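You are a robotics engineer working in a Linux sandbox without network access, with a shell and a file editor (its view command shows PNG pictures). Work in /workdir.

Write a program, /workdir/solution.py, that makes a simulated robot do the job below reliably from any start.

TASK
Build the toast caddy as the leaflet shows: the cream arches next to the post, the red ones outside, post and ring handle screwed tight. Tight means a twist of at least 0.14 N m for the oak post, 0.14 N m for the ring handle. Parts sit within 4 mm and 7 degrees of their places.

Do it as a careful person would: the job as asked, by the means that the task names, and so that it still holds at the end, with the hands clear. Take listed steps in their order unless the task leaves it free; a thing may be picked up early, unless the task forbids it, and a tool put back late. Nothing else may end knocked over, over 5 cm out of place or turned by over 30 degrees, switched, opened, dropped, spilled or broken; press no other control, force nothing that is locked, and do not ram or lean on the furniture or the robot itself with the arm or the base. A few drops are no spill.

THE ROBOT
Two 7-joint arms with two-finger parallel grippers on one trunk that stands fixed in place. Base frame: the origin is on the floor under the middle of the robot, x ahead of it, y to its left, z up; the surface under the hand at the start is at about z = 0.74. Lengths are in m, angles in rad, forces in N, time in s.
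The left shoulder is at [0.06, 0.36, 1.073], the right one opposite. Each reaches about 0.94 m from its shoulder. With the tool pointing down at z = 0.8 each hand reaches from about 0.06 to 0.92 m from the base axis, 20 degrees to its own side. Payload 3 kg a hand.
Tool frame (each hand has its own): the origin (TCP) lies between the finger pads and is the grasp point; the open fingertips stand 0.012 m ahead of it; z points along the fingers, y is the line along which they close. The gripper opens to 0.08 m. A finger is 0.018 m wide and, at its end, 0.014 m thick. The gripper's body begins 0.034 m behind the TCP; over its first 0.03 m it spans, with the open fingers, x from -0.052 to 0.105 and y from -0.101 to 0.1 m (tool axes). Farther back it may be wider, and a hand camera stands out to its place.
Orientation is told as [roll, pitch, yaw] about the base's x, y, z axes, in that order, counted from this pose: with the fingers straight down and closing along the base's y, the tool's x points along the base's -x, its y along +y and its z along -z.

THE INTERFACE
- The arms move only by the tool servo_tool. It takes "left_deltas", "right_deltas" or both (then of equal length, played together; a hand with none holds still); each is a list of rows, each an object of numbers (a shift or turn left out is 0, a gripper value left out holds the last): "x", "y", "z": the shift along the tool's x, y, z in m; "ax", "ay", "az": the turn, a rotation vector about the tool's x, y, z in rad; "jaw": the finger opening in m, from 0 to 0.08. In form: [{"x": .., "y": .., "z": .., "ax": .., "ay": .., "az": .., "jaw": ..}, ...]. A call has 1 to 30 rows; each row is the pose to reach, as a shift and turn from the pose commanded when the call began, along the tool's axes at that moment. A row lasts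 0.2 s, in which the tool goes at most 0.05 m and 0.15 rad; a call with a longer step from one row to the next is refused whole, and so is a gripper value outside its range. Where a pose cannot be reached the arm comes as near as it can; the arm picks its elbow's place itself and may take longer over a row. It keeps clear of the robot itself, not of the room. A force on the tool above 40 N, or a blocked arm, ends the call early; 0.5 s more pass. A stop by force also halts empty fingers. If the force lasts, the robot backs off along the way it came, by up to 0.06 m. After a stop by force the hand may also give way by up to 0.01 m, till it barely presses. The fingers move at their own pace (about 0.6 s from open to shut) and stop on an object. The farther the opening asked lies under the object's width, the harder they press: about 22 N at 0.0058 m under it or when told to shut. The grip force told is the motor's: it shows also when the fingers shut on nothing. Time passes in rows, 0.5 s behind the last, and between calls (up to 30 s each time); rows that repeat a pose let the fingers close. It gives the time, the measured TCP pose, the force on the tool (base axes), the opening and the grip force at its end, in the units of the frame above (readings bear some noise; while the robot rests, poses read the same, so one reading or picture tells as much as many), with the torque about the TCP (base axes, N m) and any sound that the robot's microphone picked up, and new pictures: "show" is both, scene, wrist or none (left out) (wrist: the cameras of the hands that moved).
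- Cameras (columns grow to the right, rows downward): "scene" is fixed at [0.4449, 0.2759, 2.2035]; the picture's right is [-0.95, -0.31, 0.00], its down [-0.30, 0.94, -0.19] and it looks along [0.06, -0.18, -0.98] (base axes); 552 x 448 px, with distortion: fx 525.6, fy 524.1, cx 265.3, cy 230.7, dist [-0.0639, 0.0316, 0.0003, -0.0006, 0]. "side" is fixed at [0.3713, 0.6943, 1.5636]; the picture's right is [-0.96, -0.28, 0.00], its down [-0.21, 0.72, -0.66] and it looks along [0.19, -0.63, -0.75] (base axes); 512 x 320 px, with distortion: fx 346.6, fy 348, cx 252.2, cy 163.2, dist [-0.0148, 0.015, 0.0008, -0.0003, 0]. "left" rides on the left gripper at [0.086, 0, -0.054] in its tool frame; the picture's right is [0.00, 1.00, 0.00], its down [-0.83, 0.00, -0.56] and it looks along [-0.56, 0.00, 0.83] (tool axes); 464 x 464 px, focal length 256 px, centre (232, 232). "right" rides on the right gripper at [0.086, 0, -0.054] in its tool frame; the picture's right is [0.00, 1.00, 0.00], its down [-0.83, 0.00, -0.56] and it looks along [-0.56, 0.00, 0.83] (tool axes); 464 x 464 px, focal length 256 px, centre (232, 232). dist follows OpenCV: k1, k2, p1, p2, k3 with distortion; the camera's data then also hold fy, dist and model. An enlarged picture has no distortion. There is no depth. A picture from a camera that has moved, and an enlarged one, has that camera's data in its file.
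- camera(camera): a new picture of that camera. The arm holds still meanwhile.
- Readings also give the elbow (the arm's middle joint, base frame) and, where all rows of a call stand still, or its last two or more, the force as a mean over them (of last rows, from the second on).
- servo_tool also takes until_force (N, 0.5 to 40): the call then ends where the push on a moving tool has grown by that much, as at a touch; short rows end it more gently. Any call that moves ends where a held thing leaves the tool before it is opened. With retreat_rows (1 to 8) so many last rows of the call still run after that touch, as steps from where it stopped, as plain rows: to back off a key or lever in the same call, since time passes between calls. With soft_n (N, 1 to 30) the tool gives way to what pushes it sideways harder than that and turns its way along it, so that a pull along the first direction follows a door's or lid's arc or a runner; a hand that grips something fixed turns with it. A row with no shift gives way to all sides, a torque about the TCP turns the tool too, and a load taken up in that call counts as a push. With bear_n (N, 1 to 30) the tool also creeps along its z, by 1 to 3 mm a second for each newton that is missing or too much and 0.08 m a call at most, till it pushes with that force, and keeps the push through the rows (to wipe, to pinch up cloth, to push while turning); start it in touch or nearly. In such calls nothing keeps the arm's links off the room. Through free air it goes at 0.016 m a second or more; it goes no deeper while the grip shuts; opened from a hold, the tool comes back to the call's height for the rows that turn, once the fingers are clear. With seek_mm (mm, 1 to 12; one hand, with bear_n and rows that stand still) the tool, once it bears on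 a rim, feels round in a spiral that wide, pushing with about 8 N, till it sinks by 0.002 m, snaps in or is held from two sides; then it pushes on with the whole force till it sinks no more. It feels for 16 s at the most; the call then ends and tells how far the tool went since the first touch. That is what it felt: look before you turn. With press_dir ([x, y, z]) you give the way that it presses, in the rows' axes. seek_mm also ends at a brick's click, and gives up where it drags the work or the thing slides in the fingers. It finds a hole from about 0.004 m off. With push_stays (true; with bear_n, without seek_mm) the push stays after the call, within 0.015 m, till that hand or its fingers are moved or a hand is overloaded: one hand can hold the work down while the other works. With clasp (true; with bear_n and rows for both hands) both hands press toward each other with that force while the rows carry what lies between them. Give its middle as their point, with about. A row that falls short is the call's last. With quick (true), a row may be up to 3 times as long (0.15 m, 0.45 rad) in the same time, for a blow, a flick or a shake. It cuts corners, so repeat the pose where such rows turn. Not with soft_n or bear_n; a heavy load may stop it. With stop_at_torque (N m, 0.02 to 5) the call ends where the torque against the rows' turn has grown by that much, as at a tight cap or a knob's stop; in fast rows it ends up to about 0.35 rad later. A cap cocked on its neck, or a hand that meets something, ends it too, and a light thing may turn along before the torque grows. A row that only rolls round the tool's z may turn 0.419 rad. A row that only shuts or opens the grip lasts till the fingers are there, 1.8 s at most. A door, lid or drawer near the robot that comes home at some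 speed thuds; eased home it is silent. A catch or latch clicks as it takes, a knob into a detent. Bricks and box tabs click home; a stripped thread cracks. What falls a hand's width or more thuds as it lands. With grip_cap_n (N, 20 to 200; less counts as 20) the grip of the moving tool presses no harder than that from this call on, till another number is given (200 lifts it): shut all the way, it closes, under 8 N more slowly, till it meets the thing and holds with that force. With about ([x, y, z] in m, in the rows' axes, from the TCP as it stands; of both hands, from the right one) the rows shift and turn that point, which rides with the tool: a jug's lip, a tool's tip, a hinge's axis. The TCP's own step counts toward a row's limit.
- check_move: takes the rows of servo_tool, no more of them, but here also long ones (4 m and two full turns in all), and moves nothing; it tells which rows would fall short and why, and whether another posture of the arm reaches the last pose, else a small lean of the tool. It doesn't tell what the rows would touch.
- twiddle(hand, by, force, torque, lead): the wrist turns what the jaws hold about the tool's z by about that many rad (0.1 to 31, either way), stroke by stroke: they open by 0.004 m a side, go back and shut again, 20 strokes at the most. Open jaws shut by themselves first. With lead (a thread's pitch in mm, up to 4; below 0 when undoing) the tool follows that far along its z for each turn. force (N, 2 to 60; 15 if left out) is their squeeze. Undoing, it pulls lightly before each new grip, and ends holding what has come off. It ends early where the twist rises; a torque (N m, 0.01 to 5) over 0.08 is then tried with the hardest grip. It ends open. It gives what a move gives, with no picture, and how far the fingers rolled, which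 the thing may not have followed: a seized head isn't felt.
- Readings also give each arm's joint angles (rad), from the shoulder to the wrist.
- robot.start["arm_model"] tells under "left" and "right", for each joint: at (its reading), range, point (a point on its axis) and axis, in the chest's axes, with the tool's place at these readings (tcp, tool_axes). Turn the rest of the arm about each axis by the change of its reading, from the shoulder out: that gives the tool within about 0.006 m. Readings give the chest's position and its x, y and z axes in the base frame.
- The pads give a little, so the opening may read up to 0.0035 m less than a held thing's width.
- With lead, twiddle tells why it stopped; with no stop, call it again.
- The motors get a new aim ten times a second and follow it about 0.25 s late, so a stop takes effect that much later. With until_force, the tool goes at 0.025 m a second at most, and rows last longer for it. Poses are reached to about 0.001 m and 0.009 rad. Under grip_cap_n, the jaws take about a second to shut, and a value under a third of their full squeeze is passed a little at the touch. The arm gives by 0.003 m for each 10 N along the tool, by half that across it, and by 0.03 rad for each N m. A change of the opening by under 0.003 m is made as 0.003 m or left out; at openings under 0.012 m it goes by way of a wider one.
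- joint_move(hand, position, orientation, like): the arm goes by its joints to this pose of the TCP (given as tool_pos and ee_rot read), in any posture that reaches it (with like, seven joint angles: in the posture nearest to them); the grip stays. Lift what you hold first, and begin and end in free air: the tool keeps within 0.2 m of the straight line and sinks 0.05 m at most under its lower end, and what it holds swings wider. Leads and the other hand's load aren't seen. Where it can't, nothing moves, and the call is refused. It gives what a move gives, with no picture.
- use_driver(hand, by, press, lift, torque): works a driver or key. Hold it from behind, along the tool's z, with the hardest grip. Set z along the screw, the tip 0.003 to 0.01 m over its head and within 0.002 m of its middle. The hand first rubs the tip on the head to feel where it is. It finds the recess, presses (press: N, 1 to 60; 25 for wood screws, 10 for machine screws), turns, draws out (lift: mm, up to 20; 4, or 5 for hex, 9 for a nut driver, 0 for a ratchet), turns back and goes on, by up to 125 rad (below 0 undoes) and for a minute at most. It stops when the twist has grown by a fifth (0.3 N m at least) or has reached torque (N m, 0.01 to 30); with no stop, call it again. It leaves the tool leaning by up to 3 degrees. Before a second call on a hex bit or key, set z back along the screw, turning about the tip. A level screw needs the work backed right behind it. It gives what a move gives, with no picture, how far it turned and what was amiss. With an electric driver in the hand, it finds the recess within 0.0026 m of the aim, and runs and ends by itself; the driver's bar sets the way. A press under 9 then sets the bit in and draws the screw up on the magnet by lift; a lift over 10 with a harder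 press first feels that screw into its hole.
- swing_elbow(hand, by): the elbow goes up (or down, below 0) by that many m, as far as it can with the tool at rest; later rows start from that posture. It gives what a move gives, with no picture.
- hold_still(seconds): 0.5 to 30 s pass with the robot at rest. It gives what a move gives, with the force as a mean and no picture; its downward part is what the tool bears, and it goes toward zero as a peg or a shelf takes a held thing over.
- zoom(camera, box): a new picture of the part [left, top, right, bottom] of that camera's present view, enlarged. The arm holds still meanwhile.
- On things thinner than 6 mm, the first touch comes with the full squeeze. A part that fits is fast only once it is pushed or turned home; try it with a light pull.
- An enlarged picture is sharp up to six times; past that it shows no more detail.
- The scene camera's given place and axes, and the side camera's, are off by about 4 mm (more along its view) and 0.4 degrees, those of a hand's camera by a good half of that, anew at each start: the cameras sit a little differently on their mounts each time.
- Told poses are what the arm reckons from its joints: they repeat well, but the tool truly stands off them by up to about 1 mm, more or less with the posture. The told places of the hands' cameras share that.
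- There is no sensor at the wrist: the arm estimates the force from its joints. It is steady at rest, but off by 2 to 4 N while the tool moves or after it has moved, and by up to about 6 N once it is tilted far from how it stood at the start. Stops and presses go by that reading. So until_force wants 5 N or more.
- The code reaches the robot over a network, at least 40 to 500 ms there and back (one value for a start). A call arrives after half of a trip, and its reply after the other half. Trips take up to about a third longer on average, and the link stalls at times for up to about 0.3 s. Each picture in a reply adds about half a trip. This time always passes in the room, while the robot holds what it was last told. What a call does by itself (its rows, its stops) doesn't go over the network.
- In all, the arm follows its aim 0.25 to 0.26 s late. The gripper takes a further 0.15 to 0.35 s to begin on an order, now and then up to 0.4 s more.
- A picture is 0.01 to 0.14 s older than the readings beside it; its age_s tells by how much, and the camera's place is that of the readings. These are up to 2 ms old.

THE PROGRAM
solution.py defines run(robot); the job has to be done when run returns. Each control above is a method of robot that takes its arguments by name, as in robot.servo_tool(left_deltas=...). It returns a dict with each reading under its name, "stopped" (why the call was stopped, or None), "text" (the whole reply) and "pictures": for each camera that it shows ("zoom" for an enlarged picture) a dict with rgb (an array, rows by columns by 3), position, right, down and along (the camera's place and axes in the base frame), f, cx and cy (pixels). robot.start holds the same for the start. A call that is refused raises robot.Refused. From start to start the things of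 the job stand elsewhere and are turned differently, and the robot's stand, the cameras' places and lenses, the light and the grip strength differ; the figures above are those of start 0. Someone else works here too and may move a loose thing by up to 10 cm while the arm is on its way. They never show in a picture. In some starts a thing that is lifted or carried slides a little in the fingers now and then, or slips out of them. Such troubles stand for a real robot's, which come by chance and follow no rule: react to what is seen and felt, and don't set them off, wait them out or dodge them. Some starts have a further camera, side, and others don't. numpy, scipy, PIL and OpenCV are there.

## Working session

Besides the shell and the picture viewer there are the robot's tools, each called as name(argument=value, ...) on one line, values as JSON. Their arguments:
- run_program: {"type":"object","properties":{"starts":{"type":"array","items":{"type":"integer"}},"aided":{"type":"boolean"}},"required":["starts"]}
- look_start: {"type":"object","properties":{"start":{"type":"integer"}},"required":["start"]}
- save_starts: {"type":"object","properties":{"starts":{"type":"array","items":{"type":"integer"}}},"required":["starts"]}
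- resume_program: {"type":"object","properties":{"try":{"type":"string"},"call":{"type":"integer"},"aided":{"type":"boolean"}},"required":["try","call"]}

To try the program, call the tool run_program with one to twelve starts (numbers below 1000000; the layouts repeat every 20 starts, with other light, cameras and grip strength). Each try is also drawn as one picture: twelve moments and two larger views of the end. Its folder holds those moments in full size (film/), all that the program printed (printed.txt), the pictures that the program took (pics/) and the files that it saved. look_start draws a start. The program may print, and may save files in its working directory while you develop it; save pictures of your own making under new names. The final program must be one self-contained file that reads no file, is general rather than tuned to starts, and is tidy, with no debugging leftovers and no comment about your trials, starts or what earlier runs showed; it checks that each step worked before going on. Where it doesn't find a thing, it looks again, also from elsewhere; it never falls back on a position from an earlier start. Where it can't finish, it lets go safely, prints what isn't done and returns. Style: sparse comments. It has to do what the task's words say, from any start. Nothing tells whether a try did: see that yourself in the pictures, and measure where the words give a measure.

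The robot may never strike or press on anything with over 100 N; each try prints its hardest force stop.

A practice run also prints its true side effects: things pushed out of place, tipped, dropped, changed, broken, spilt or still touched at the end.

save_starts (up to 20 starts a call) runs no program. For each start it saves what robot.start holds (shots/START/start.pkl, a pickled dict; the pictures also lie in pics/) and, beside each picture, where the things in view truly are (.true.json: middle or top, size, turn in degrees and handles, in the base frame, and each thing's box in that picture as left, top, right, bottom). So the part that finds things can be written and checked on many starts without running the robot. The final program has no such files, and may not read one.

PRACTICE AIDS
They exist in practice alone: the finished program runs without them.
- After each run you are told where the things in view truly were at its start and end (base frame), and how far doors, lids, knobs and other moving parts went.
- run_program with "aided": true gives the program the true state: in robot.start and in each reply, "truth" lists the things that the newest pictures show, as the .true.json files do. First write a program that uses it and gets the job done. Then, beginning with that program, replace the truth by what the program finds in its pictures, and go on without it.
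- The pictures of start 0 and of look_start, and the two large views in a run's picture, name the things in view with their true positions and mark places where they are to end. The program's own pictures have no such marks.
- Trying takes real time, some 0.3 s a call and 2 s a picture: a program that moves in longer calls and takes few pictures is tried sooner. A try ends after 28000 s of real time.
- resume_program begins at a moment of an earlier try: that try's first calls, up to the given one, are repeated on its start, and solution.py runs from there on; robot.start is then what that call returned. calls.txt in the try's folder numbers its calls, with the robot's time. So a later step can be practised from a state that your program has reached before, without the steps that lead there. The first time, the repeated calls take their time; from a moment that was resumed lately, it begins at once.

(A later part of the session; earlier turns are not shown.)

```bash
cd /workdir/dev; ls; cat build.sh; grep -n "def screw" -A90 p4.py
```

```text
B013.pkl
Hbutter.pkl
Hcrumb.pkl
Hjam.pkl
a.txt
b.txt
ba.py
bad0.pkl
bad1.pkl
bak14
bak18
bak22
bak23
bak24
bak25
basic.py
build.sh
cal005.pkl
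calib.py
col.py
collect.py
data.py
dbg.py
dr.py
e1.py
e2.py
e3.py
e4.py
e5.py
e6.py
e7.py
e8.py
ed.py
exp.py
geo1.py
geo2.py
lg.sh
m.png
m2.png
mont.py
off.py
p1.py
p2.py
p2_old.py
p3.py
p4.py
scenes0.png
scenes1.png
sk.py
sub.py
t_a.py
t_aa.py
t_bad.py
t_base.py
t_chk.py
t_close.py
t_cream.py
t_fall.py
t_fb.py
t_find.py
t_geo.py
t_geo2.py
t_h2.py
t_held.py
t_k.py
t_l2.py
t_leaf.py
t_n2.py
t_n3.py
t_nudge.py
t_pd.py
t_plan.py
t_pot.py
t_ring.py
t_shape.py
t_st.py
t_stock.py
t_v.py
t_why.py
truth.py
#!/bin/bash
cd /workdir/dev
if [ "$1" = final ]; then cat p1.py p2.py p3.py p4.py | grep -v '#D$' > ../solution.py
else cat p1.py p2.py p3.py p4.py dbg.py "$@" > ../solution.py; fi
python -c "
import time; t=time.time(); exec(open('/workdir/solution.py').read()); __import__('sys').stdout.write('ok\n')"
664:    def screw(self, arm, place):
665-        """Run the part down its thread, then go on in small steps under a light push until the twist has risen."""
666-        part, watcher = arm.load, self.other(arm)
667-        twists, limit = part.twists, max(part.turned, THREAD) + 7
668-        while part.turned < THREAD - 1.201:
669-            angle = min(max(arm.winding(arm.joints)[0], 0), THREAD - 1.2 - part.turned)
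670-            self.twist(arm, angle, LEAD * angle)
671-            self.regrip(arm, place)
672-            note("stroke", part.turned, arm.width, arm.joints[6], arm.read("force"), *offsets(inv(self.base @ place) @ arm.tool @ arm.grip))  #D
673-        self.watch(watcher)
674-        heading, push = self.base, 0.0
675-        while part.turned < THREAD + 0.55 or np.mean(twists[-4:]) - np.mean(twists[:10]) < 0.24:
676-            if arm.winding(arm.joints)[0] < 0.1:
677-                self.regrip(arm, place)
678-                push = 0.0
679-            sink = 0.002 if not push else 0.0003 * (arm.read("force")[2] < 5 and push < 0.005)
680-            self.twist(arm, 0.1, sink)
681-            push += sink
682-            twists.append(arm.read("ft_torque")[2])
683-            TW.append(f"{twists[-1] * 100:.0f}/{arm.read('force')[2]:.0f}")  #D
684-            if len(twists) > 12 and len(twists) % 3 == 0 and self.watch(watcher) and gap(self.base, heading)[1] > 0.1:
685-                break
686-            if part.turned > limit:
687-                raise Trouble(f"the {part.kind.name} does not come tight")
688-        note("tight", part.turned, *TW, arm.width, np.degrees(gap(self.base, heading)[1])); TW.clear()  #D
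689-        self.watch(watcher)
690-        if part.kind is POST:
691-            self.draw_near(arm, push)
692-        part.tight = True
693-
694-    def far_end(self):
695-        """Which end of the base is harder to reach, and how far it is from the nearer shoulder."""
696-        shoulders = np.array([arm.points[0] for arm in self.arms])
697-        reach = {s: np.linalg.norm((apply(self.base, [s * POT_X, 0, 0]) - shoulders)[:, :2], axis=1).min() for s in (1, -1)}
698-        return max(reach.items(), key=lambda item: item[1])
699-
700-    def draw_near(self, arm, push):
701-        """Slide the base lengthwise by its post until both ends are in reach."""
702-        end, reach = self.far_end()
703-        if reach > REACH + 0.005:
704-            self.park(self.other(arm))
705-            start, needed = shift(z=push + 0.001) @ arm.tool, (reach - REACH) / 0.85
706-            way = -end * np.clip(needed - 0.02, min(needed, 0.043), 0.09) * self.base[:3, 0]
707-            arm.go(start, pose(way) @ start, speed=0.08)
708-            self.base = shift(*(arm.tool - start)[:2, 3]) @ self.base
709-            arm.go(shift(z=-0.003) @ arm.tool, speed=0.05, until_force=6)
710-            arm.load.T = arm.tool @ arm.grip
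711-            self.vantage(self.other(arm), arm.load, [arm.tool @ LENS], None, apply(self.base, BASE_POINTS))
712-            self.watch(self.other(arm))
713-
714-    def check(self, arm, part, place):
715-        goal = self.base @ place
716-        part.T = goal @ rz(yaw_of(inv(goal) @ part.T))
717-        mark, part.T = track(self.sights(arm, part, place), part.kind, part.T, np.r_[0.002, 0.002, 0.004, 0.04, 0.04, 0.02])
718-        note("check", mark, *offsets(inv(self.base @ place) @ part.T))  #D
719-        if mark < part.kind.sure or not self.sits(part, place):
720-            raise Trouble(f"the {part.kind.name} does not show in its place")
721-
722-    def fit(self, kind, place):
723-        part = next((p for p in self.loose if p.kind is kind and p.known and self.sits(p, place)), None)
724-        if not part or kind in SCREWED and not part.tight:
725-            if part:
726-                arm = self.grab(kind, place)
727-            else:
728-                arm, spun = self.fetch(kind, place)
729-                self.insert(arm, spun)
730-                part = arm.load
731-                part.turned, part.twists, part.tight = 0.0, [], False
732-            try:
733-                if kind in SCREWED:
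734-                    self.screw(arm, place)
735-            finally:
736-                if arm.load:
737-                    self.let_go(arm)
738-            self.check(arm, part, place)
739-        self.loose.remove(part)
740-        self.fitted.append((kind, place @ rz(yaw_of(inv(self.base @ place) @ part.T)) if kind is RING else place))
741-        self.tried = []
742-        note("FITTED", kind.name)  #D
743-
744-    # ---- the whole
745-
746-    def steps(self):
747-        """The leaflet's steps; of two ends of the base, the one that is harder to reach comes first."""
748-        far, left = self.far_end()[0], np.copysign(1, self.base[1, 0])
749-        steps = [(POST, POST_PLACE)] + [(TRAY, shift(s * TRAY_X, 0, DECK)) for s in (far, -far)]
750-        for kind, slots in ((TALL, SLOTS[:2]), (LOW, SLOTS[2:])):
751-            steps += [(kind, shift(s * x, 0, DECK) @ rz(np.pi / 2)) for s in (far, -far) for x in slots]
752-        steps += [(BUTTER, shift(left * POT_X, 0, DECK)), (JAM, shift(-left * POT_X, 0, DECK))]
753-        return steps + [(RING, shift(z=SEAT + 0.112))]
754-
```

```bash
cd /workdir/dev; sed -n 1,330p p4.py
```

```text
# ---------------------------------------------------------------- the job

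NEEDED = {TALL: 4, LOW: 4, JAM: 1, BUTTER: 1, TRAY: 2, RING: 1, POST: 1}
POST_PLACE = shift(z=SEAT)
HOVER, REACH = 0.026, 0.76
LEAD, THREAD = 0.001 / (2 * np.pi), 18.4


class Job:
    def __init__(self, robot):
        self.robot, self.state = robot, robot.start
        self.arms = [Arm(self, "left"), Arm(self, "right")]
        self.base = self.level = self.leaflet = None
        self.boards = np.zeros((1, 3))
        self.loose, self.fitted, self.racks, self.tried, self.views = [], [], [], [], []
        self.rng = np.random.default_rng(0)

    def call(self, name, **arguments):
        reply = getattr(self.robot, name)(**arguments)
        if "clock" in reply:
            self.state = self.robot.hold_still(seconds=1.0) if "left the tool" in (reply["stopped"] or "") else reply
            for arm in self.arms:
                arm.feel()
        return reply

    def other(self, arm):
        return self.arms[arm is self.arms[0]]

    def nearer(self, part):
        return self.arms[int(part.centre[1] < 0)]

    # ---- what stands where

    def parts(self, without=None):
        return [p for p in self.loose if p is not without] + [Part(kind, self.base @ place) for kind, place in self.fitted]

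    def missing(self, kind):
        return NEEDED[kind] - sum(part.kind is kind for part in self.parts())

    def points(self, without=None):
        clouds = [p.points for p in self.parts(without)] + [apply(T, CLOUDS["rack"]) for T in self.racks]
        clouds += [apply(T, CLOUDS[name]) for name, T in (("base", self.base), ("leaflet", self.leaflet)) if T is not None]
        return np.concatenate(clouds + [self.boards])

    def pieces(self, around, without=None):
        return pieces_near(self.parts(without), around)

    def sits(self, part, place, ease=1.0):
        D, straight = inv(self.base @ place) @ part.T, np.cos(0.115 * ease)
        any_way = part.kind is RING or part.kind.round
        near = ease * (0.005 if part.kind in SCREWED else 0.004 if part.kind in ARCHES else 0.0032)
        return np.linalg.norm(D[:3, 3]) < near and D[2, 2] > straight and (any_way or abs(D[0, 0]) > straight)

    # ---- moving

    def route(self, arm, goal):
        """Up, across at the lowest clear height, and down."""
        start, points = arm.tool, self.points(arm.load)
        for height in np.arange(0.84, 1.2, 0.02):
            ends = [raised(start, height), raised(goal, height)]
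            poses = [T for T in arm.path(ends, 0.6) if T[2, 3] > height - 1e-4]
            rooms = [min(clearance(points, T, 0.08)) for T in poses]
            if arm.load:
                rooms += [distance(apply(inv(T @ arm.grip), points), [arm.load.kind.cloud]) for T in poses]
                rooms += [apply(T @ arm.grip, arm.load.kind.cloud)[:, 2].min() - TABLE - 0.01 for T in poses]
            if min(rooms) > 0.022:
                break
        return [T for T, end in zip(ends, (start, goal)) if T[2, 3] > end[2, 3] + 1e-4] + [goal]

    def travel(self, arm, goal, jaw=None):
        arm.go(*self.route(arm, goal), jaw=jaw)
        off, askew = gap(arm.tool, goal)
        if off > 0.006 or askew > 0.05:
            note("short", arm.name, off, askew, goal[:3, 3], arm.joints, arm.solve(goal), self.state["stopped"])  #D
            raise Trouble(f"the {arm.name} hand did not get where it should")

    def leeway(self, arm, goal):
        """The least room that the arm leaves to the other one on its way to the goal."""
        other = self.other(arm)
        theirs = other.spheres(other.tool, other.joints)
        return min(apart(arm.spheres(T, arm.solve(T)[0]), theirs) for T in arm.path(self.route(arm, goal)))

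    def park(self, arm):
        """Send the arm home; if the other one is in its way, that goes first."""
        if gap(arm.tool, arm.home)[0] > 0.02:
            other, room = self.other(arm), self.leeway(arm, arm.home)
            if room < 0.025 and self.leeway(other, other.home) > room + 0.01:
                note("  other first", other.name, room)  #D
                other.go(*self.route(other, other.home))
            arm.go(*self.route(arm, arm.home))

    def unwind(self):
        for arm in self.arms:
            if arm.wound:
                self.park(arm)
                self.park(self.other(arm))
                note("unwind", arm.name, arm.joints, arm.wound)  #D
                with suppress(self.robot.Refused):
                    self.call("joint_move", hand=arm.name, position=arm.read("tool_pos").tolist(),
                              orientation=arm.read("ee_rot").tolist(), like=arm.solve(arm.tool)[0].tolist())

    # ---- looking

    def look(self, arm, around=None, radius=0.0):
        if around is None:
            view = View(self.call("camera", camera=arm.name)["pictures"][arm.name], arm)
        else:
            sight = Sight(arm.tool @ LENS)
            half = int(np.clip(radius / sight.scale(around), 40, 232))
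            u, v = (int(c) for c in np.clip(sight.project(around), half, 464 - half))
            reply = self.call("zoom", camera=arm.name, box=[u - half, v - half, u + half, v + half])
            view = View(reply["pictures"]["zoom"], arm)
        other = self.other(arm)
        return view.behind(moved(hand_pieces(other.width), other.tool))

    def vantage(self, arm, part, lenses, across=None, marks=None):
        """Bring a hand's camera to see a part from another side than these lenses do.

        It should look partly along the direction across, and see the marks as well."""
        other, centre = self.other(arm), part.centre
        points, theirs = self.points(part), other.spheres(other.tool, other.joints, part.kind in SCREWED)
        blocking = self.pieces(centre, part) + moved(hand_pieces(other.width), other.tool)
        rays, options = [unit(centre - lens[:3, 3]) for lens in lenses], []
        for yaw, far, pitch in self.rng.uniform([-np.pi, 0.27, -0.3], [np.pi, 0.5, 0.4], (240, 3)):
            P = looking_at(centre, far, yaw, pitch)
            q, margin = arm.solve(P)
            room = apart(arm.spheres(P, q), theirs)
            if margin < 0.02 or room < 0.01 or min(clearance(points, P, 0.08)) < 0.025:
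                continue
            sight = Sight(P @ LENS, 300, (116, 116), (232, 232)).behind(blocking)
            ray = sight.lens[:3, 2]
            parallax = min([0.6] + [np.linalg.norm(np.cross(ray, r)) for r in rays])
            worth = sight.shows(part.points[::7]).mean() * parallax / 0.6
            if across is not None:
                worth *= 0.3 + min(abs(ray @ across), 0.55)
            if marks is not None:
                worth *= 0.3 + 0.7 * min(sight.behind(part.pieces).shows(marks).mean() / 0.5, 1)
            ease = 0.3 * min(margin, 0.4) + 2 * min(room, 0.06) - 0.03 * np.abs(q - arm.joints).max() - 0.5 * far
            options.append((worth + ease, P))
        for _, P in best_first(options)[:24]:
            if self.leeway(arm, P) > 0.005 and arm.reaches(*self.route(arm, P)):
                note("  vantage", len(options), _, max(o[0] for o in options))  #D
                return arm.go(*self.route(arm, P), jaw=0.08)
        raise Trouble(f"no place from which to see the {part.kind.name}")

    def look_round(self, part, radius):
        """Four views of a part from different sides, by the nearer hand."""
        arm = self.nearer(part)
        self.park(self.other(arm))
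        views = []
        for _ in range(4):
            self.vantage(arm, part, [view.lens for view in views])
            views.append(self.look(arm, part.centre, radius))
        return views

    def overview(self, vary):
        views = []
        for arm in self.arms:
            self.park(self.other(arm))
            for x, y, pitch in ((0.38, 0.40, 0.05), (0.62, 0.40, 0.3), (0.52, 0.12, 0.3)):
                dx, dy, yaw = vary * self.rng.uniform(-1, 1, 3) * [0.06, 0.08, 0.8]
                arm.go(*self.route(arm, tool_down((x + dx, y * arm.side + dy, 1.08), yaw, pitch)), jaw=0.08)
                views.append(self.look(arm))
        return views

    def follow_base(self, views, search=True):
        """Find the base again; of its two alike ways round, keep the one that is in use."""
        covered, enough = [view.behind(self.pieces(self.base[:3, 3])) for view in views], 0.5 - 0.016 * len(self.fitted)
        T, share = fit_base(covered, self.base, reaches=(0.007, 0.004, 0.002, 0.0012))
        note("  base", (T[:3, 3] - self.base[:3, 3]) * 1e3, np.degrees(yaw_of(inv(self.base) @ T)), share)  #D
        if search and share < enough:
            T, share = find_loaded(views, self.base, self.fitted) if len(self.fitted) > 4 else find_base(views)
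            enough -= 0.1 * (len(self.fitted) <= 4)
            note("find base", share)  #D
        if share >= enough:
            self.base = shift(*T[:2, 3], self.level) @ rz(yaw_of(T) + np.pi * (T[:3, 0] @ self.base[:3, 0] < 0))
        return share >= enough

    def watch(self, arm):
        return self.follow_base([self.look(arm, self.base[:3, 3], 0.21)])

    def prepare(self):
        for attempt in range(4):
            views = self.overview(attempt > 0)
            for arm in self.arms:
                wood = np.concatenate([v.tint[v.mask("wood") * v.free > 0.5] for v in views if v.arm is arm])
                arm.cast = np.median(wood, axis=0) - WOOD if len(wood) else arm.cast
            self.base, share = find_base(views[2::3])
            if share > 0.35 and all(self.calibrate(arm) for arm in self.arms[::-1]):
                break
        else:
            raise Trouble("the base was not found")
        for view in views:
            view.lens, view.masks = nudged(view.told, np.zeros(3), view.arm.mount), {}
        self.level, self.leaflet, self.boards = self.base[2, 3], find_leaflet(views), find_boards(views)
        self.take_stock(views, NEEDED, 1)
        self.racks = [p.T for p in self.loose if p.kind in ARCHES]

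    def calibrate(self, arm):
        self.park(self.other(arm))
        views = []
        for yaw, pitch, far in ((0.9, -0.1, 0.29), (0, 0.3, 0.3), (-1.3, 0, 0.28), (-2.6, 0.1, 0.3)):
            arm.go(*self.route(arm, looking_at(self.base[:3, 3], far, yaw * arm.side, pitch)))
            views.append(self.look(arm, self.base[:3, 3], 0.19))
        self.base, used = calibrate(views, self.base)
        note("calibrated", used, arm.mount * 1e3, arm.cast, self.base[2, 3] * 1e3 - 740)  #D
        return used >= 2

    def hide_fixtures(self, views):
        for view in views:
            view.hide(moved(STUD, self.base))
            view.hide([] if self.leaflet is None else moved(LEAFLET, self.leaflet), 0.04)

    def take_stock(self, views, kinds, rests=None):
        """Look for the parts that are not accounted for."""
        self.views = views
        self.hide_fixtures(views)
        for kind in kinds:
            for view in views:
                view.hide([piece for part in self.parts() for piece in part.pieces], 0.004)
            found = find(views, kind, kind.rests[:rests], self.missing(kind))
            note("stock", kind.name, *((round(m, 2), apply(T, kind.centre) * 1e3, round(T[2, 2], 2)) for m, T in found))  #D
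            self.loose += [Part(kind, T) for mark, T in found if mark > 0.8 * kind.sure]

    def search(self, views, part, near, reach):
        """Find a part in any pose, with others of its kind blanked out; true if it shows."""
        kind, others, twins = part.kind, self.parts(part), []
        for twin in (p for p in others if p.kind is kind and p.known):
            blocking = pieces_near([p for p in others if p is not twin], twin.centre)
            mark, T = track([view.behind(blocking) for view in views], kind, twin.T, 0.4 * FALLEN)
            twins += moved(kind.pieces, T if mark > kind.sure and gap(T, twin.T)[0] < 0.008 else twin.T)
        views = [view.behind(pieces_near(others, near)) for view in views]
        for view in views:
            view.hide(twins, 0.005)
        taken = np.concatenate([p.points for p in others] + [np.zeros((1, 3))])
        mark, T = track(views, kind, part.T, 0.5 * FALLEN)
        found = [(1.1 * mark, T)] + find_fallen(views, kind, taken, near, reach)
        mark, T = max(found, key=lambda item: item[0])
        note("search", kind.name, mark, apply(T, kind.centre) * 1e3, T[:3, 2], [round(m, 2) for m, _ in found], shot=(views, kind, T)); keep(self, views, part, near, T)  #D
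        part.T, part.known, part.upset = T, True, True
        return mark > max(kind.sure, 0.22)

    def locate(self, part):
        """Look round where the part should be, and again if it shows only at the edge of the pictures."""
        for _ in range(3):
            near, views = part.centre, self.look_round(part, 0.17)
            self.follow_base(views, search=False)
            self.hide_fixtures(views)
            if not self.search(views, part, near, 0.22):
                return self.loose.remove(part)
            if np.linalg.norm((part.centre - near)[:2]) < 0.11:
                return

    def survey(self, kind):
        """Look over the whole table for a lost part, then closely where it seems to be."""
        views, before = self.overview(True), list(self.loose)
        self.follow_base(views[2::3])
        self.take_stock([copy(view) for view in views], [kind])
        if self.missing(kind):
            part = Part(kind, self.base)
            self.hide_fixtures(views)
            self.search(views, part, np.array([0.6, 0, TABLE]), np.array([0.36, 0.7]))
            self.loose.append(part)
        for part in [p for p in self.loose if p not in before]:
            self.locate(part)

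    # ---- choosing grasps

    def fittings(self, arm, part, grip, width, place):
        """Rated ways to set the part at its place, best first."""
        points, found = self.points(part), []
        for spin in part.kind.spins:
            T = shift(z=ENTRY[part.kind][1] - 0.002) @ self.base @ place @ spin @ inv(grip)
            score = rating(arm, points, [T, shift(z=0.03) @ T], width + 0.003)
            if score is not None and part.kind in SCREWED:
                score += 0.3 * min(arm.winding(arm.solve(T)[0])[0] - 3.7, 0)
            if score is not None:
                found.append((score - 0.8 * arm.side * T[1, 2], place @ spin))
        return best_first(found)

    def reachable(self, arm, fits, grip):
        return next((spun for _, spun in fits[:6] if arm.reaches(*self.route(arm, self.base @ spun @ inv(grip)))), None)

    def plans(self, arm, part, place, pinches=False):
        """Ways to pick the part up: with grasps that can fit it, or with any pinch."""
        if part.centre[1] * arm.side < -0.15:
            return []
        points, floor, found = self.points(None if pinches else part), part.floor, []
        points = points[np.linalg.norm(points - part.centre, axis=1) < 0.25]

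        def rated(grasp, picks):
            for G in picks:
                T = part.T @ G
                score = rating(arm, points, [T, T @ shift(z=-0.04), shift(z=0.03) @ T], grasp.opening, floor)
                if score is not None:
                    yield score, G

        def add(score, grasp, G, fits):
            score -= sum(np.all(np.less(gap(part.T @ G, other), (0.012, 0.6))) for other in self.tried)
            score -= np.linalg.norm((self.base @ place)[:3, 3] - (self.other(arm) if pinches else arm).points[0])
            found.append(Plan(score + self.rng.normal(0, 0.02), arm, part, grasp, G, fits))

        for grasp, ease in pinch_grasps(part) if pinches else ():
            skews = [np.zeros(3), *self.rng.uniform(-1, 1, (5, 3)) * [0.3, 0.12, 0.3]]
            for score, G in islice(rated(grasp, (grasp.pose @ pose(R=turn(skew)) for skew in skews)), 1):
                add(score + ease - 3 * gap(G, grasp.pose)[1], grasp, G, [])
        for grasp in () if pinches else GRASPS[part.kind]:
            picks = best_first(rated(grasp, [spin @ grasp.pose for spin in part.kind.spins]))[:4]
            fits = self.fittings(arm, part, inv(grasp.pose), grasp.width, place) if picks else []
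            for score, G in picks if fits else ():
                add(min(score, fits[0][0]) + 0.3 * (score + fits[0][0]) - grasp.cost, grasp, G, fits)
        return found

    def options(self, parts, place):
        """Plans, best first: those that fit a part at once, then those for a hand-over, then any."""
        for plan in best_first(plan for part in parts for arm in self.arms for plan in self.plans(arm, part, place))[:30]:
            self.park(self.other(plan.arm))
            if plan.score > 0 and self.reachable(plan.arm, plan.fits, inv(plan.grasp.pose)) is not None:
                yield plan
        plans = best_first(plan for part in parts for arm in self.arms for plan in self.plans(arm, part, place, True))
        for plan in takewhile(lambda plan: plan.score > plans[0].score - 1.2, plans[:80]):
            if self.exchanges(plan.arm, plan.part, inv(plan.pick), plan.grasp.width, place):
                yield plan
        yield from sorted(plans[:40], key=lambda plan: self.rng.normal(-plan.score, 0.25))

    def choose(self, kind, place):
        """A part that has fallen goes first, as it may be in the way."""
        self.unwind()
        for upset in (True, False) if len(self.tried) < 4 else ():
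            for plan in self.options([p for p in self.loose if p.kind is kind and p.upset == upset], place):
```

```bash
cd /workdir/dev; sed -n 330,665p p4.py
```

```text
            for plan in self.options([p for p in self.loose if p.kind is kind and p.upset == upset], place):
                arm, T = plan.arm, plan.part.T @ plan.pick
                self.park(self.other(arm))
                if arm.reaches(*self.route(arm, T @ shift(z=-0.04)), T):
                    note("chose", arm.name, kind.name, plan.part.centre * 1e3, plan.score, len(plan.fits), plan.grasp.width, plan.grasp.pose[:3, 3] * 1e3, T[:3, 2])  #D
                    return plan
        self.tried = []
        for part in (p for p in self.loose if p.kind is kind):
            part.known = False
            if part.upset:
                self.nudge(part, place)
        raise Trouble(f"no {kind.name} in sight that can be picked up")

    def nudges(self, part, place):
        """Ways to shove a hemmed-in part toward the open, or a tray that is nearly home the rest of the way."""
        points, own, found = self.points(part), part.points, []
        points = points[np.linalg.norm(points - part.centre, axis=1) < 0.2]
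        walls, rest = cKDTree(points[points[:, 2] > part.floor + 0.002]), (self.base @ place - part.T)[:2, 3]

        def room(T):
            return min(clearance(points, T, 0.003, part.floor))

        for heading, yaw, pitch, roll in self.rng.uniform(-1, 1, (2500, 4)) * [np.pi, np.pi, 0.7, 0.4]:
            homing = part.kind is TRAY and np.linalg.norm(rest) < 0.03 and heading > 2
            way = np.r_[unit(rest), 0] if homing else rz(heading)[:3, 0]
            first = tool_down(self.rng.choice(own) + 0.007 * UP, yaw, pitch) @ rx(roll)
            while distance(apply(inv(first), own), [SHUT]) < 0.003:
                first = pose(-0.002 * way) @ first
            if min(room(first), clearance(own, first, 0.003)[1]) < 0.002:
                continue
            steps = np.linspace(0, np.linalg.norm(rest) + 0.001 if homing else self.rng.uniform(0.02, 0.08), 8)
            steps = list(takewhile(lambda s: room(pose((s + 0.005) * way) @ first) > 0.002, steps))
            if len(steps) > 4:
                rooms = np.array([np.minimum(walls.query(own[::4] + s * way)[0], 0.04) for s in steps])
                touching = (rooms < 0.004).mean(1)
                worth = 100 * (rooms[-1] - rooms[0]).mean() + 10 * steps[-1] - 25 * (touching.max() - touching[0])
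                found.append((len(steps) if homing else worth, first, pose((steps[-1] + 0.005) * way) @ first))
        return best_first(found)

    def nudge(self, part, place):
        arm = self.nearer(part)
        self.park(self.other(arm))
        for _, first, last in self.nudges(part, place)[:20]:
            above = shift(z=0.035) @ first
            if rating(arm, self.points(), [above], 0.003) is not None and arm.reaches(*self.route(arm, above), first, last):
                note("nudge", arm.name, first[:3, 3] * 1e3, last[:3, 3] * 1e3, first[:3, 2])  #D
                self.travel(arm, above, 0.003)
                if arm.go(first, speed=0.07, until_force=7):
                    arm.go(last, speed=0.09, until_force=8)
                part.T = pose(arm.tool[:3, 3] - first[:3, 3]) @ part.T
                return arm.go(arm.tool @ shift(z=-0.04), speed=0.4)

    def exchanges(self, giver, part, grip, width, place):
        """Ways for the other hand to take a held part over: its grasp, and where the giver holds out the part."""
        taker, found = self.other(giver), []
        hand = apply(inv(grip), cloud(hand_pieces(width + 0.012), 0.006, 300))
        for grasp in GRASPS[part.kind]:
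            pieces = hand_pieces(grasp.opening)
            rooms = [(min(distance(apply(inv(G @ shift(z=-back)), hand), pieces) for back in (0, 0.02, 0.04)), G)
                     for G in (spin @ grasp.pose for spin in part.kind.spins)]
            rooms = [(room, G) for room, G in rooms if room > 0.004]
            if rooms and self.fittings(taker, part, inv(grasp.pose), grasp.width, place):
                found += [(score + 40 * room - grasp.cost, grasp, G, T)
                          for room, G in rooms for score, T in self.meetings(giver, grip @ G)]
        return best_first(found)

    def meeting_points(self):
        """Well over the table, in case the part falls; better beside the caddy than over it."""
        middle = np.array([self.base[0, 3] - 0.02, 0, 1.03])
        points = middle + np.outer(np.linspace(-0.2, 0.2, 9), Y)
        beside = np.max(np.abs(apply(inv(self.base), points)[:, :2]) - [0.13, 0.07], axis=1)
        return [(0.15, points[np.argmax(np.minimum(beside, 0.08) - 0.1 * np.abs(points[:, 1]))]), (0, middle)]

    def meetings(self, giver, relative):
        """Rated poses for the giver at which the taker can stand at the relative pose."""
        taker, z = self.other(giver), relative[:3, 2]
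        between, across = unit(UP + z + [1e-3, 0, 0]), unit(UP - z)
        across = unit(across - between * (across @ between))
        own = pose(R=np.c_[np.cross(across, between), across, between])
        for (bonus, point), yaw, roll in product(self.meeting_points(), (-0.5, 0, 0.5), (-0.25, 0, 0.25)):
            T = tool_down(point, yaw + np.pi * (giver.side > 0)) @ rx(roll) @ inv(own)
            margin = min(giver.solve(T)[1], taker.solve(T @ relative)[1])
            if margin > 0:
                yield bonus + min(margin, 0.5) - 0.2 * (T @ relative)[2, 2], T

    # ---- picking up and putting down

    def take(self, arm, part, grasp, G, spread):
        """Find the part from two sides and close the fingers on it."""
        kind, views, part.known = part.kind, [], False
        self.vantage(arm, part, [part.T @ G @ shift(z=-0.04) @ LENS], (part.T @ G)[:3, 1])
        for step in range(2):
            views.append(self.look(arm, part.centre, kind.radius + 0.035).behind(self.pieces(part.centre, part)))
            mark, T = track(views, kind, part.T, spread)
            if step:
                mark = min(mark, 2 * track(views[1:], kind, T, 0.1 * spread)[0])
            note("see", mark, (apply(T, kind.centre) - part.centre) * 1e3, np.degrees(gap(T, part.T)[1]), shot=(views, kind, T))  #D
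            if mark < kind.sure:
                raise Trouble(f"the {kind.name} is not where it was")
            part.T = T @ rz(-yaw_of(inv(part.T) @ T)) if kind.round else T
            if not step:
                self.approach(arm, part.T @ G @ shift(z=-0.04), grasp.opening)
        goal = part.T @ G
        self.tried.append(goal)
        if arm.go(goal @ shift(z=-0.035), until_force=7):
            arm.go(goal, speed=0.07, until_force=7)
        if gap(arm.tool, goal)[0] > 0.006:
            note("met", *offsets(inv(goal) @ arm.tool), arm.read("force"), arm.read("ft_torque"), clearance(self.points(part), goal, grasp.opening))  #D
            arm.go(arm.tool @ shift(z=-0.04), speed=0.4)
            raise Trouble(f"the fingers met something on the way to the {kind.name}")
        width = arm.jaw(0)
        note("grip", width, gap(arm.tool, goal)[0] * 1e3, self.state["stopped"])  #D
        if not -0.0045 < width - grasp.width < 0.002 or width < 0.0025:
            arm.jaw(max(grasp.opening, width + 0.006))
            arm.go(arm.tool @ shift(z=-0.04), speed=0.4)
            raise Trouble(f"the fingers did not close on the {kind.name}")
        offset = (inv(arm.tool) @ goal)[:3, 3] * [1, 0, 1]
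        arm.load, arm.grasp, arm.grip = part, grasp, pose(offset) @ inv(grasp.pose)
        part.T = arm.tool @ arm.grip
        self.tried.pop()

    def approach(self, arm, goal, opening):
        if self.other(arm).load:
            arm.go(goal @ shift(z=-0.08), goal, jaw=opening)
        else:
            self.travel(arm, goal, opening)

    def grab(self, kind, place):
        _, arm, part, grasp, G, _ = self.choose(kind, place)
        self.take(arm, part, grasp, G, FALLEN if part.upset else slack(kind, part.T))
        part.origin = part.T
        return arm

    def pick(self, kind, place):
        arm = self.grab(kind, place)
        start, T = arm.tool, arm.load.T
        if kind in ARCHES and T[2, 2] > 0.99:
            # An arch that leans would wedge in its slot and lift the rack.
            start = nudged(T, 0.009 * UP, np.r_[0, 0, 0, -T[2, 1], 0, 0]) @ inv(arm.grip)
        if not arm.go(start, start, shift(z=0.025) @ start, until_force=15):
            self.tried.append(arm.load.T @ arm.grasp.pose)
            self.let_go(arm)
            raise Trouble(f"the {kind.name} is caught on something")
        return arm

    def spots(self, arm, rest, near):
        """Poses for putting the held part down that way up: on bare table, a tray also turned where it stood."""
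        part, kind, points = arm.load, arm.load.kind, self.points(arm.load)
        grid = np.mgrid[0.3:0.82:0.035, -0.63:0.64:0.035, TABLE:TABLE + 1].reshape(3, -1).T
        discs = grid[:, None] + np.r_[circle(0.5, 0, 6), circle(1, 0, 12)] * (kind.radius + 0.015)
        wood = np.array([view.shows(discs) & (sample(view.mask("wood"), view.project(discs)) > 0.5) for view in self.views])
        bare, tall = grid[wood.all(2).any(0)], points[points[:, 2] > TABLE + 0.04][::5, :2]
        spots = sorted(bare, key=lambda p: np.linalg.norm(p - near) + 2 * max(self.base[0, 3] - 0.1 - p[0], 0)
                       - 3 * np.linalg.norm(tall - p[:2], axis=1).min(initial=0.13))
        rest = rz(yaw_of(part.origin @ inv(arm.grip)) - yaw_of(rest @ inv(arm.grip))) @ rest
        body = np.r_[kind.cloud, apply(inv(arm.grip), np.concatenate(finger_pieces(arm.width)))]
        for spot in [np.array([*near[:2], BOARD])] * (kind is TRAY and not part.upset) + spots:
            for yaw in (0, 1.57, -1.57, 0.8, -0.8):
                T = pose(spot) @ rz(yaw) @ rest @ pose(-kind.centre)
                T[2, 3] += spot[2] - apply(T, body)[:, 2].min()
                if distance(apply(inv(T), points[points[:, 2] > spot[2]]), [kind.cloud]) > 0.008:
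                    yield T

    def landings(self, arm, place):
        """Tool poses for putting down; first those after which a direct grasp, or the other hand, can go on to the place."""
        part, points = arm.load, self.points(arm.load)
        rest = min((r @ spin for r in part.kind.rests for spin in part.kind.spins), key=lambda R: (R @ inv(arm.grip))[2, 2])
        home, upright = apply(part.origin, part.kind.centre), rest[2, 2] > 0.9

        def clear(rest, near):
            for T in islice(self.spots(arm, rest, near), 200):
                part.T, goal = T, T @ inv(arm.grip)
                if rating(arm, points, [goal, shift(z=0.04) @ goal], arm.width + 0.008) is not None:
                    yield goal

        for goal in clear(rest, home if upright else np.array([0.6, 0, TABLE])) if place is not None else ():
            if (any(plan.score > 1.8 for hand in self.arms for plan in self.plans(hand, part, place)) if upright
                    else self.plans(self.other(arm), part, place, True)):
                yield goal
        yield from clear(rest, home)
        yield from clear(DOWN @ arm.grip, home)

    def put_down(self, arm, place=None):
        part = arm.load
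        self.park(self.other(arm))
        goal = next((T for T in self.landings(arm, place) if arm.reaches(*self.route(arm, T))), None)
        if goal is None:
            raise Trouble(f"no room to put the {part.kind.name} down")
        note("put down", part.centre * 1e3, np.degrees(gap(part.T, part.origin)[1]))  #D
        arm.go(*self.route(arm, shift(z=0.025) @ goal))
        arm.go(shift(z=-0.011) @ goal, speed=0.04, until_force=6)
        self.let_go(arm)
        part.known = part.upset = True

    def let_go(self, arm):
        part, width = arm.load, arm.width
        part.T, arm.load = arm.tool @ arm.grip, None
        points = self.points(part)
        roomy = (more for more in (0.016, 0.008) if clearance(points, arm.tool, width + more)[0] > 0.002)
        arm.jaw(width + next(roomy, 0.0035))
        arm.go(arm.tool @ shift(z=-0.02), speed=0.25)
        arm.go(arm.tool @ shift(z=-0.025))

    def hand_over(self, giver, place):
        taker, part = self.other(giver), giver.load
        self.park(taker)
        for _, grasp, G, T in self.exchanges(giver, part, giver.grip, giver.grasp.width, place)[:10]:
            if giver.reaches(*self.route(giver, T)):
                break
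        else:
            return self.put_down(giver, place)
        self.travel(giver, T)
        part.T = giver.tool @ giver.grip
        note("hand over", [g is grasp for g in GRASPS[part.kind]].index(True), T[:3, 3] * 1e3, T[:3, 2], (T @ giver.grip @ G)[:3, 2])  #D
        self.take(taker, part, grasp, G, FALLEN)
        giver.load = None
        giver.jaw(giver.width + 0.016)
        giver.go(giver.tool @ shift(z=-0.03), speed=0.3)
        giver.go(giver.tool @ shift(z=-0.08))
        self.park(giver)

    def fetch(self, kind, place):
        """Get a part into a hand that can bring it to its place."""
        for _ in range(5):
            arm = next((a for a in self.arms if a.load), None) or self.pick(kind, place)
            self.park(self.other(arm))
            fits = self.fittings(arm, arm.load, arm.grip, arm.width, place) if arm.grasp.cost is not None else []
            spun = self.reachable(arm, fits, arm.grip)
            if spun is not None:
                return arm, spun
            if fits and arm.wound:
                self.unwind()
            else:
                self.hand_over(arm, place)
        raise Trouble(f"the place for the {kind.name} is out of reach")

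    # ---- fitting

    def sights(self, arm, part, place):
        """Both cameras' views of a place, brought to agree on the base (for the ring: on the post)."""
        ring = part.kind is RING
        around, anchor = apply(self.base @ place, [0, 0, 0.02 if ring else 0.03]), POST_PLACE if ring else np.eye(4)
        views, anchored = [self.look(a, around, 0.055 if ring else 0.1) for a in (arm, self.other(arm))], False
        for view in views:
            was = self.base @ anchor
            if ring:
                T, share = fit_thing([view.behind(part.pieces)], POST, was, (0.003, 0.003, 0.001, 0.003, 0.003, 0.001))
            else:
                T, share = fit_base([view.behind(self.pieces(around))], was, (0.003, 0.003, 0.001, 0.002, 0.002, 0.01))
            note("   anchor", (T[:3, 3] - was[:3, 3]) * 1e3, share, shot=([view], POST if ring else None, T))  #D
            if share > 0.3 and anchored:
                view.lens = was @ inv(T) @ view.lens
            elif share > 0.3:
                self.base, anchored = T @ inv(anchor), True
        if not anchored:
            raise Trouble(f"the place for the {part.kind.name} does not show")
        return [view.behind(self.pieces(around, part)) for view in views]

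    def measure(self, arm, place):
        """Find how the part lies in the fingers; it can slide and turn only between the pads."""
        part = arm.load
        part.T = arm.tool @ arm.grip
        views = self.sights(arm, part, place)
        self.hide_fixtures(views if part.kind is POST else [])
        closing = np.abs(arm.grip[1, :3]) > 0.7
        spread = np.r_[np.where(closing, 0.001, 0.004), np.where(closing, 0.015 if part.kind.round else 0.07, 0.008)]
        mark, T = track(views, part.kind, part.T, spread, inv(arm.grip)[:3, 3])
        if mark < 1.5 * part.kind.sure:
            mark, T = best_first([(mark, T), track(views, part.kind, part.T, 2.5 * spread, inv(arm.grip)[:3, 3])])[0]
        note("held", mark, "slid", *offsets(inv(part.T) @ T), "at", *offsets(inv(self.base @ place) @ T), shot=(views, part.kind, T))  #D
        if mark < 0.7 * part.kind.sure:
            raise Trouble(f"the {part.kind.name} does not show in the fingers")
        part.T, arm.grip = T, inv(arm.tool) @ T

    def insert(self, arm, place):
        part, taken = arm.load, arm.grip
        entry, enough, play = ENTRY[part.kind]

        def over(height, beside=0.0):
            return self.base @ shift(beside, 0, height) @ place @ inv(arm.grip)

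        route = self.route(arm, over(entry + HOVER))
        arm.go(*route[:-1], raised(route[-1], route[0][2, 3]))
        part.T = arm.tool @ arm.grip
        self.watch(arm)
        hover = over(entry + HOVER)
        if not arm.go(raised(hover, arm.tool[2, 3]), hover, until_force=10) or gap(arm.tool, hover)[0] > 0.012:
            arm.go(shift(z=0.03) @ arm.tool, speed=0.3)
            raise Trouble(f"the {part.kind.name} did not get over its place")
        part.T = arm.tool @ arm.grip
        edges = apply(self.base, BASE_POINTS[np.linalg.norm(BASE_POINTS[:, :2] - place[:2, 3], axis=1) < 0.1])
        self.vantage(self.other(arm), part, [arm.tool @ LENS], arm.tool[:3, 1], None if part.kind is RING else edges)
        for attempt, outward in enumerate((0, 1, 1, 0, 1, -1, 1, -1)):
            self.measure(arm, place)
            # Coming in from the side, the fingers push a leaning neighbour away instead of landing on it.
            beside = outward * np.copysign(0.007, place[0, 3]) * (part.kind in ARCHES)
            way = [over(entry + h, beside) for h in (HOVER, 0.012, 0.004)] + [over(entry + 0.004)]
            aside = shift(*play * np.sqrt(attempt) * leaning(2.4 * attempt)[::2])
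            points = self.points(part)
            depths = (-0.002, 0.002, 0.005, 0.008) if part.kind in ARCHES else (-0.002,)
            depth = next((h for h in depths if clearance(points, over(h), arm.width + 0.003)[0] > 0), depths[-1])
            if arm.go(*way, speed=0.3, until_force=9):
                heights = [entry + 0.002] * 2 + [*np.arange(entry, depth - 1e-4, -0.001)]
                arm.play([aside @ over(h) for h in heights], until_force=6)
            height = (inv(self.base @ place) @ arm.tool @ arm.grip)[2, 3]
            note("lowered", depth * 1e3, *offsets(inv(self.base @ place) @ arm.tool @ arm.grip), bool(self.state["stopped"]))  #D
            if height < enough:
                return
            arm.go(shift(z=entry + HOVER - height) @ arm.tool, speed=0.3)
            arm.grip = taken
        raise Trouble(f"the {part.kind.name} does not go in")

    def twist(self, arm, angle, sink):
        """Turn the held part clockwise about its own axis."""
        start, axis = arm.tool, (arm.tool @ arm.grip)[:3, 3]
        shares = np.linspace(0, 1, int(angle / 0.135) + 2)[1:]
        poses = [pose(axis - s * sink * UP) @ rz(-s * angle) @ pose(-axis) @ start for s in shares]
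        arm.play(poses + poses[-1:])
        arm.load.turned += angle

    def regrip(self, arm, place):
        """Open, wind the wrist back as far as it goes, and shut again on the part that stands on its stud."""
        part, grasp = arm.load, GRASPS[arm.load.kind][0]
        standing, height = arm.tool @ arm.grip, (self.base @ place)[2, 3] + LEAD * max(THREAD - part.turned, 0)
        part.T, arm.load = pose([*standing[:2, 3], height]) @ rz(yaw_of(standing)), None
        arm.jaw(0.074 if part.kind is RING else grasp.opening)
        room, ahead = arm.winding(arm.joints)[1], yaw_of(part.T @ grasp.pose) - yaw_of(arm.tool)
        back = room - (room - ahead) % (2 * np.pi / len(part.kind.spins))
        part.T = part.T @ rz(back - ahead)
        arm.play([part.T @ rz(a) @ grasp.pose for a in np.linspace(-back, 0, int(abs(back) / 0.135) + 2)])
        if not -0.0045 < arm.jaw(0) - grasp.width < 0.003:
            raise Trouble(f"the {part.kind.name} is not on its stud")
        arm.load, arm.grasp, arm.grip = part, grasp, inv(grasp.pose)

    def screw(self, arm, place):
        """Run the part down its thread, then go on in small steps under a light push until the twist has risen."""
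```

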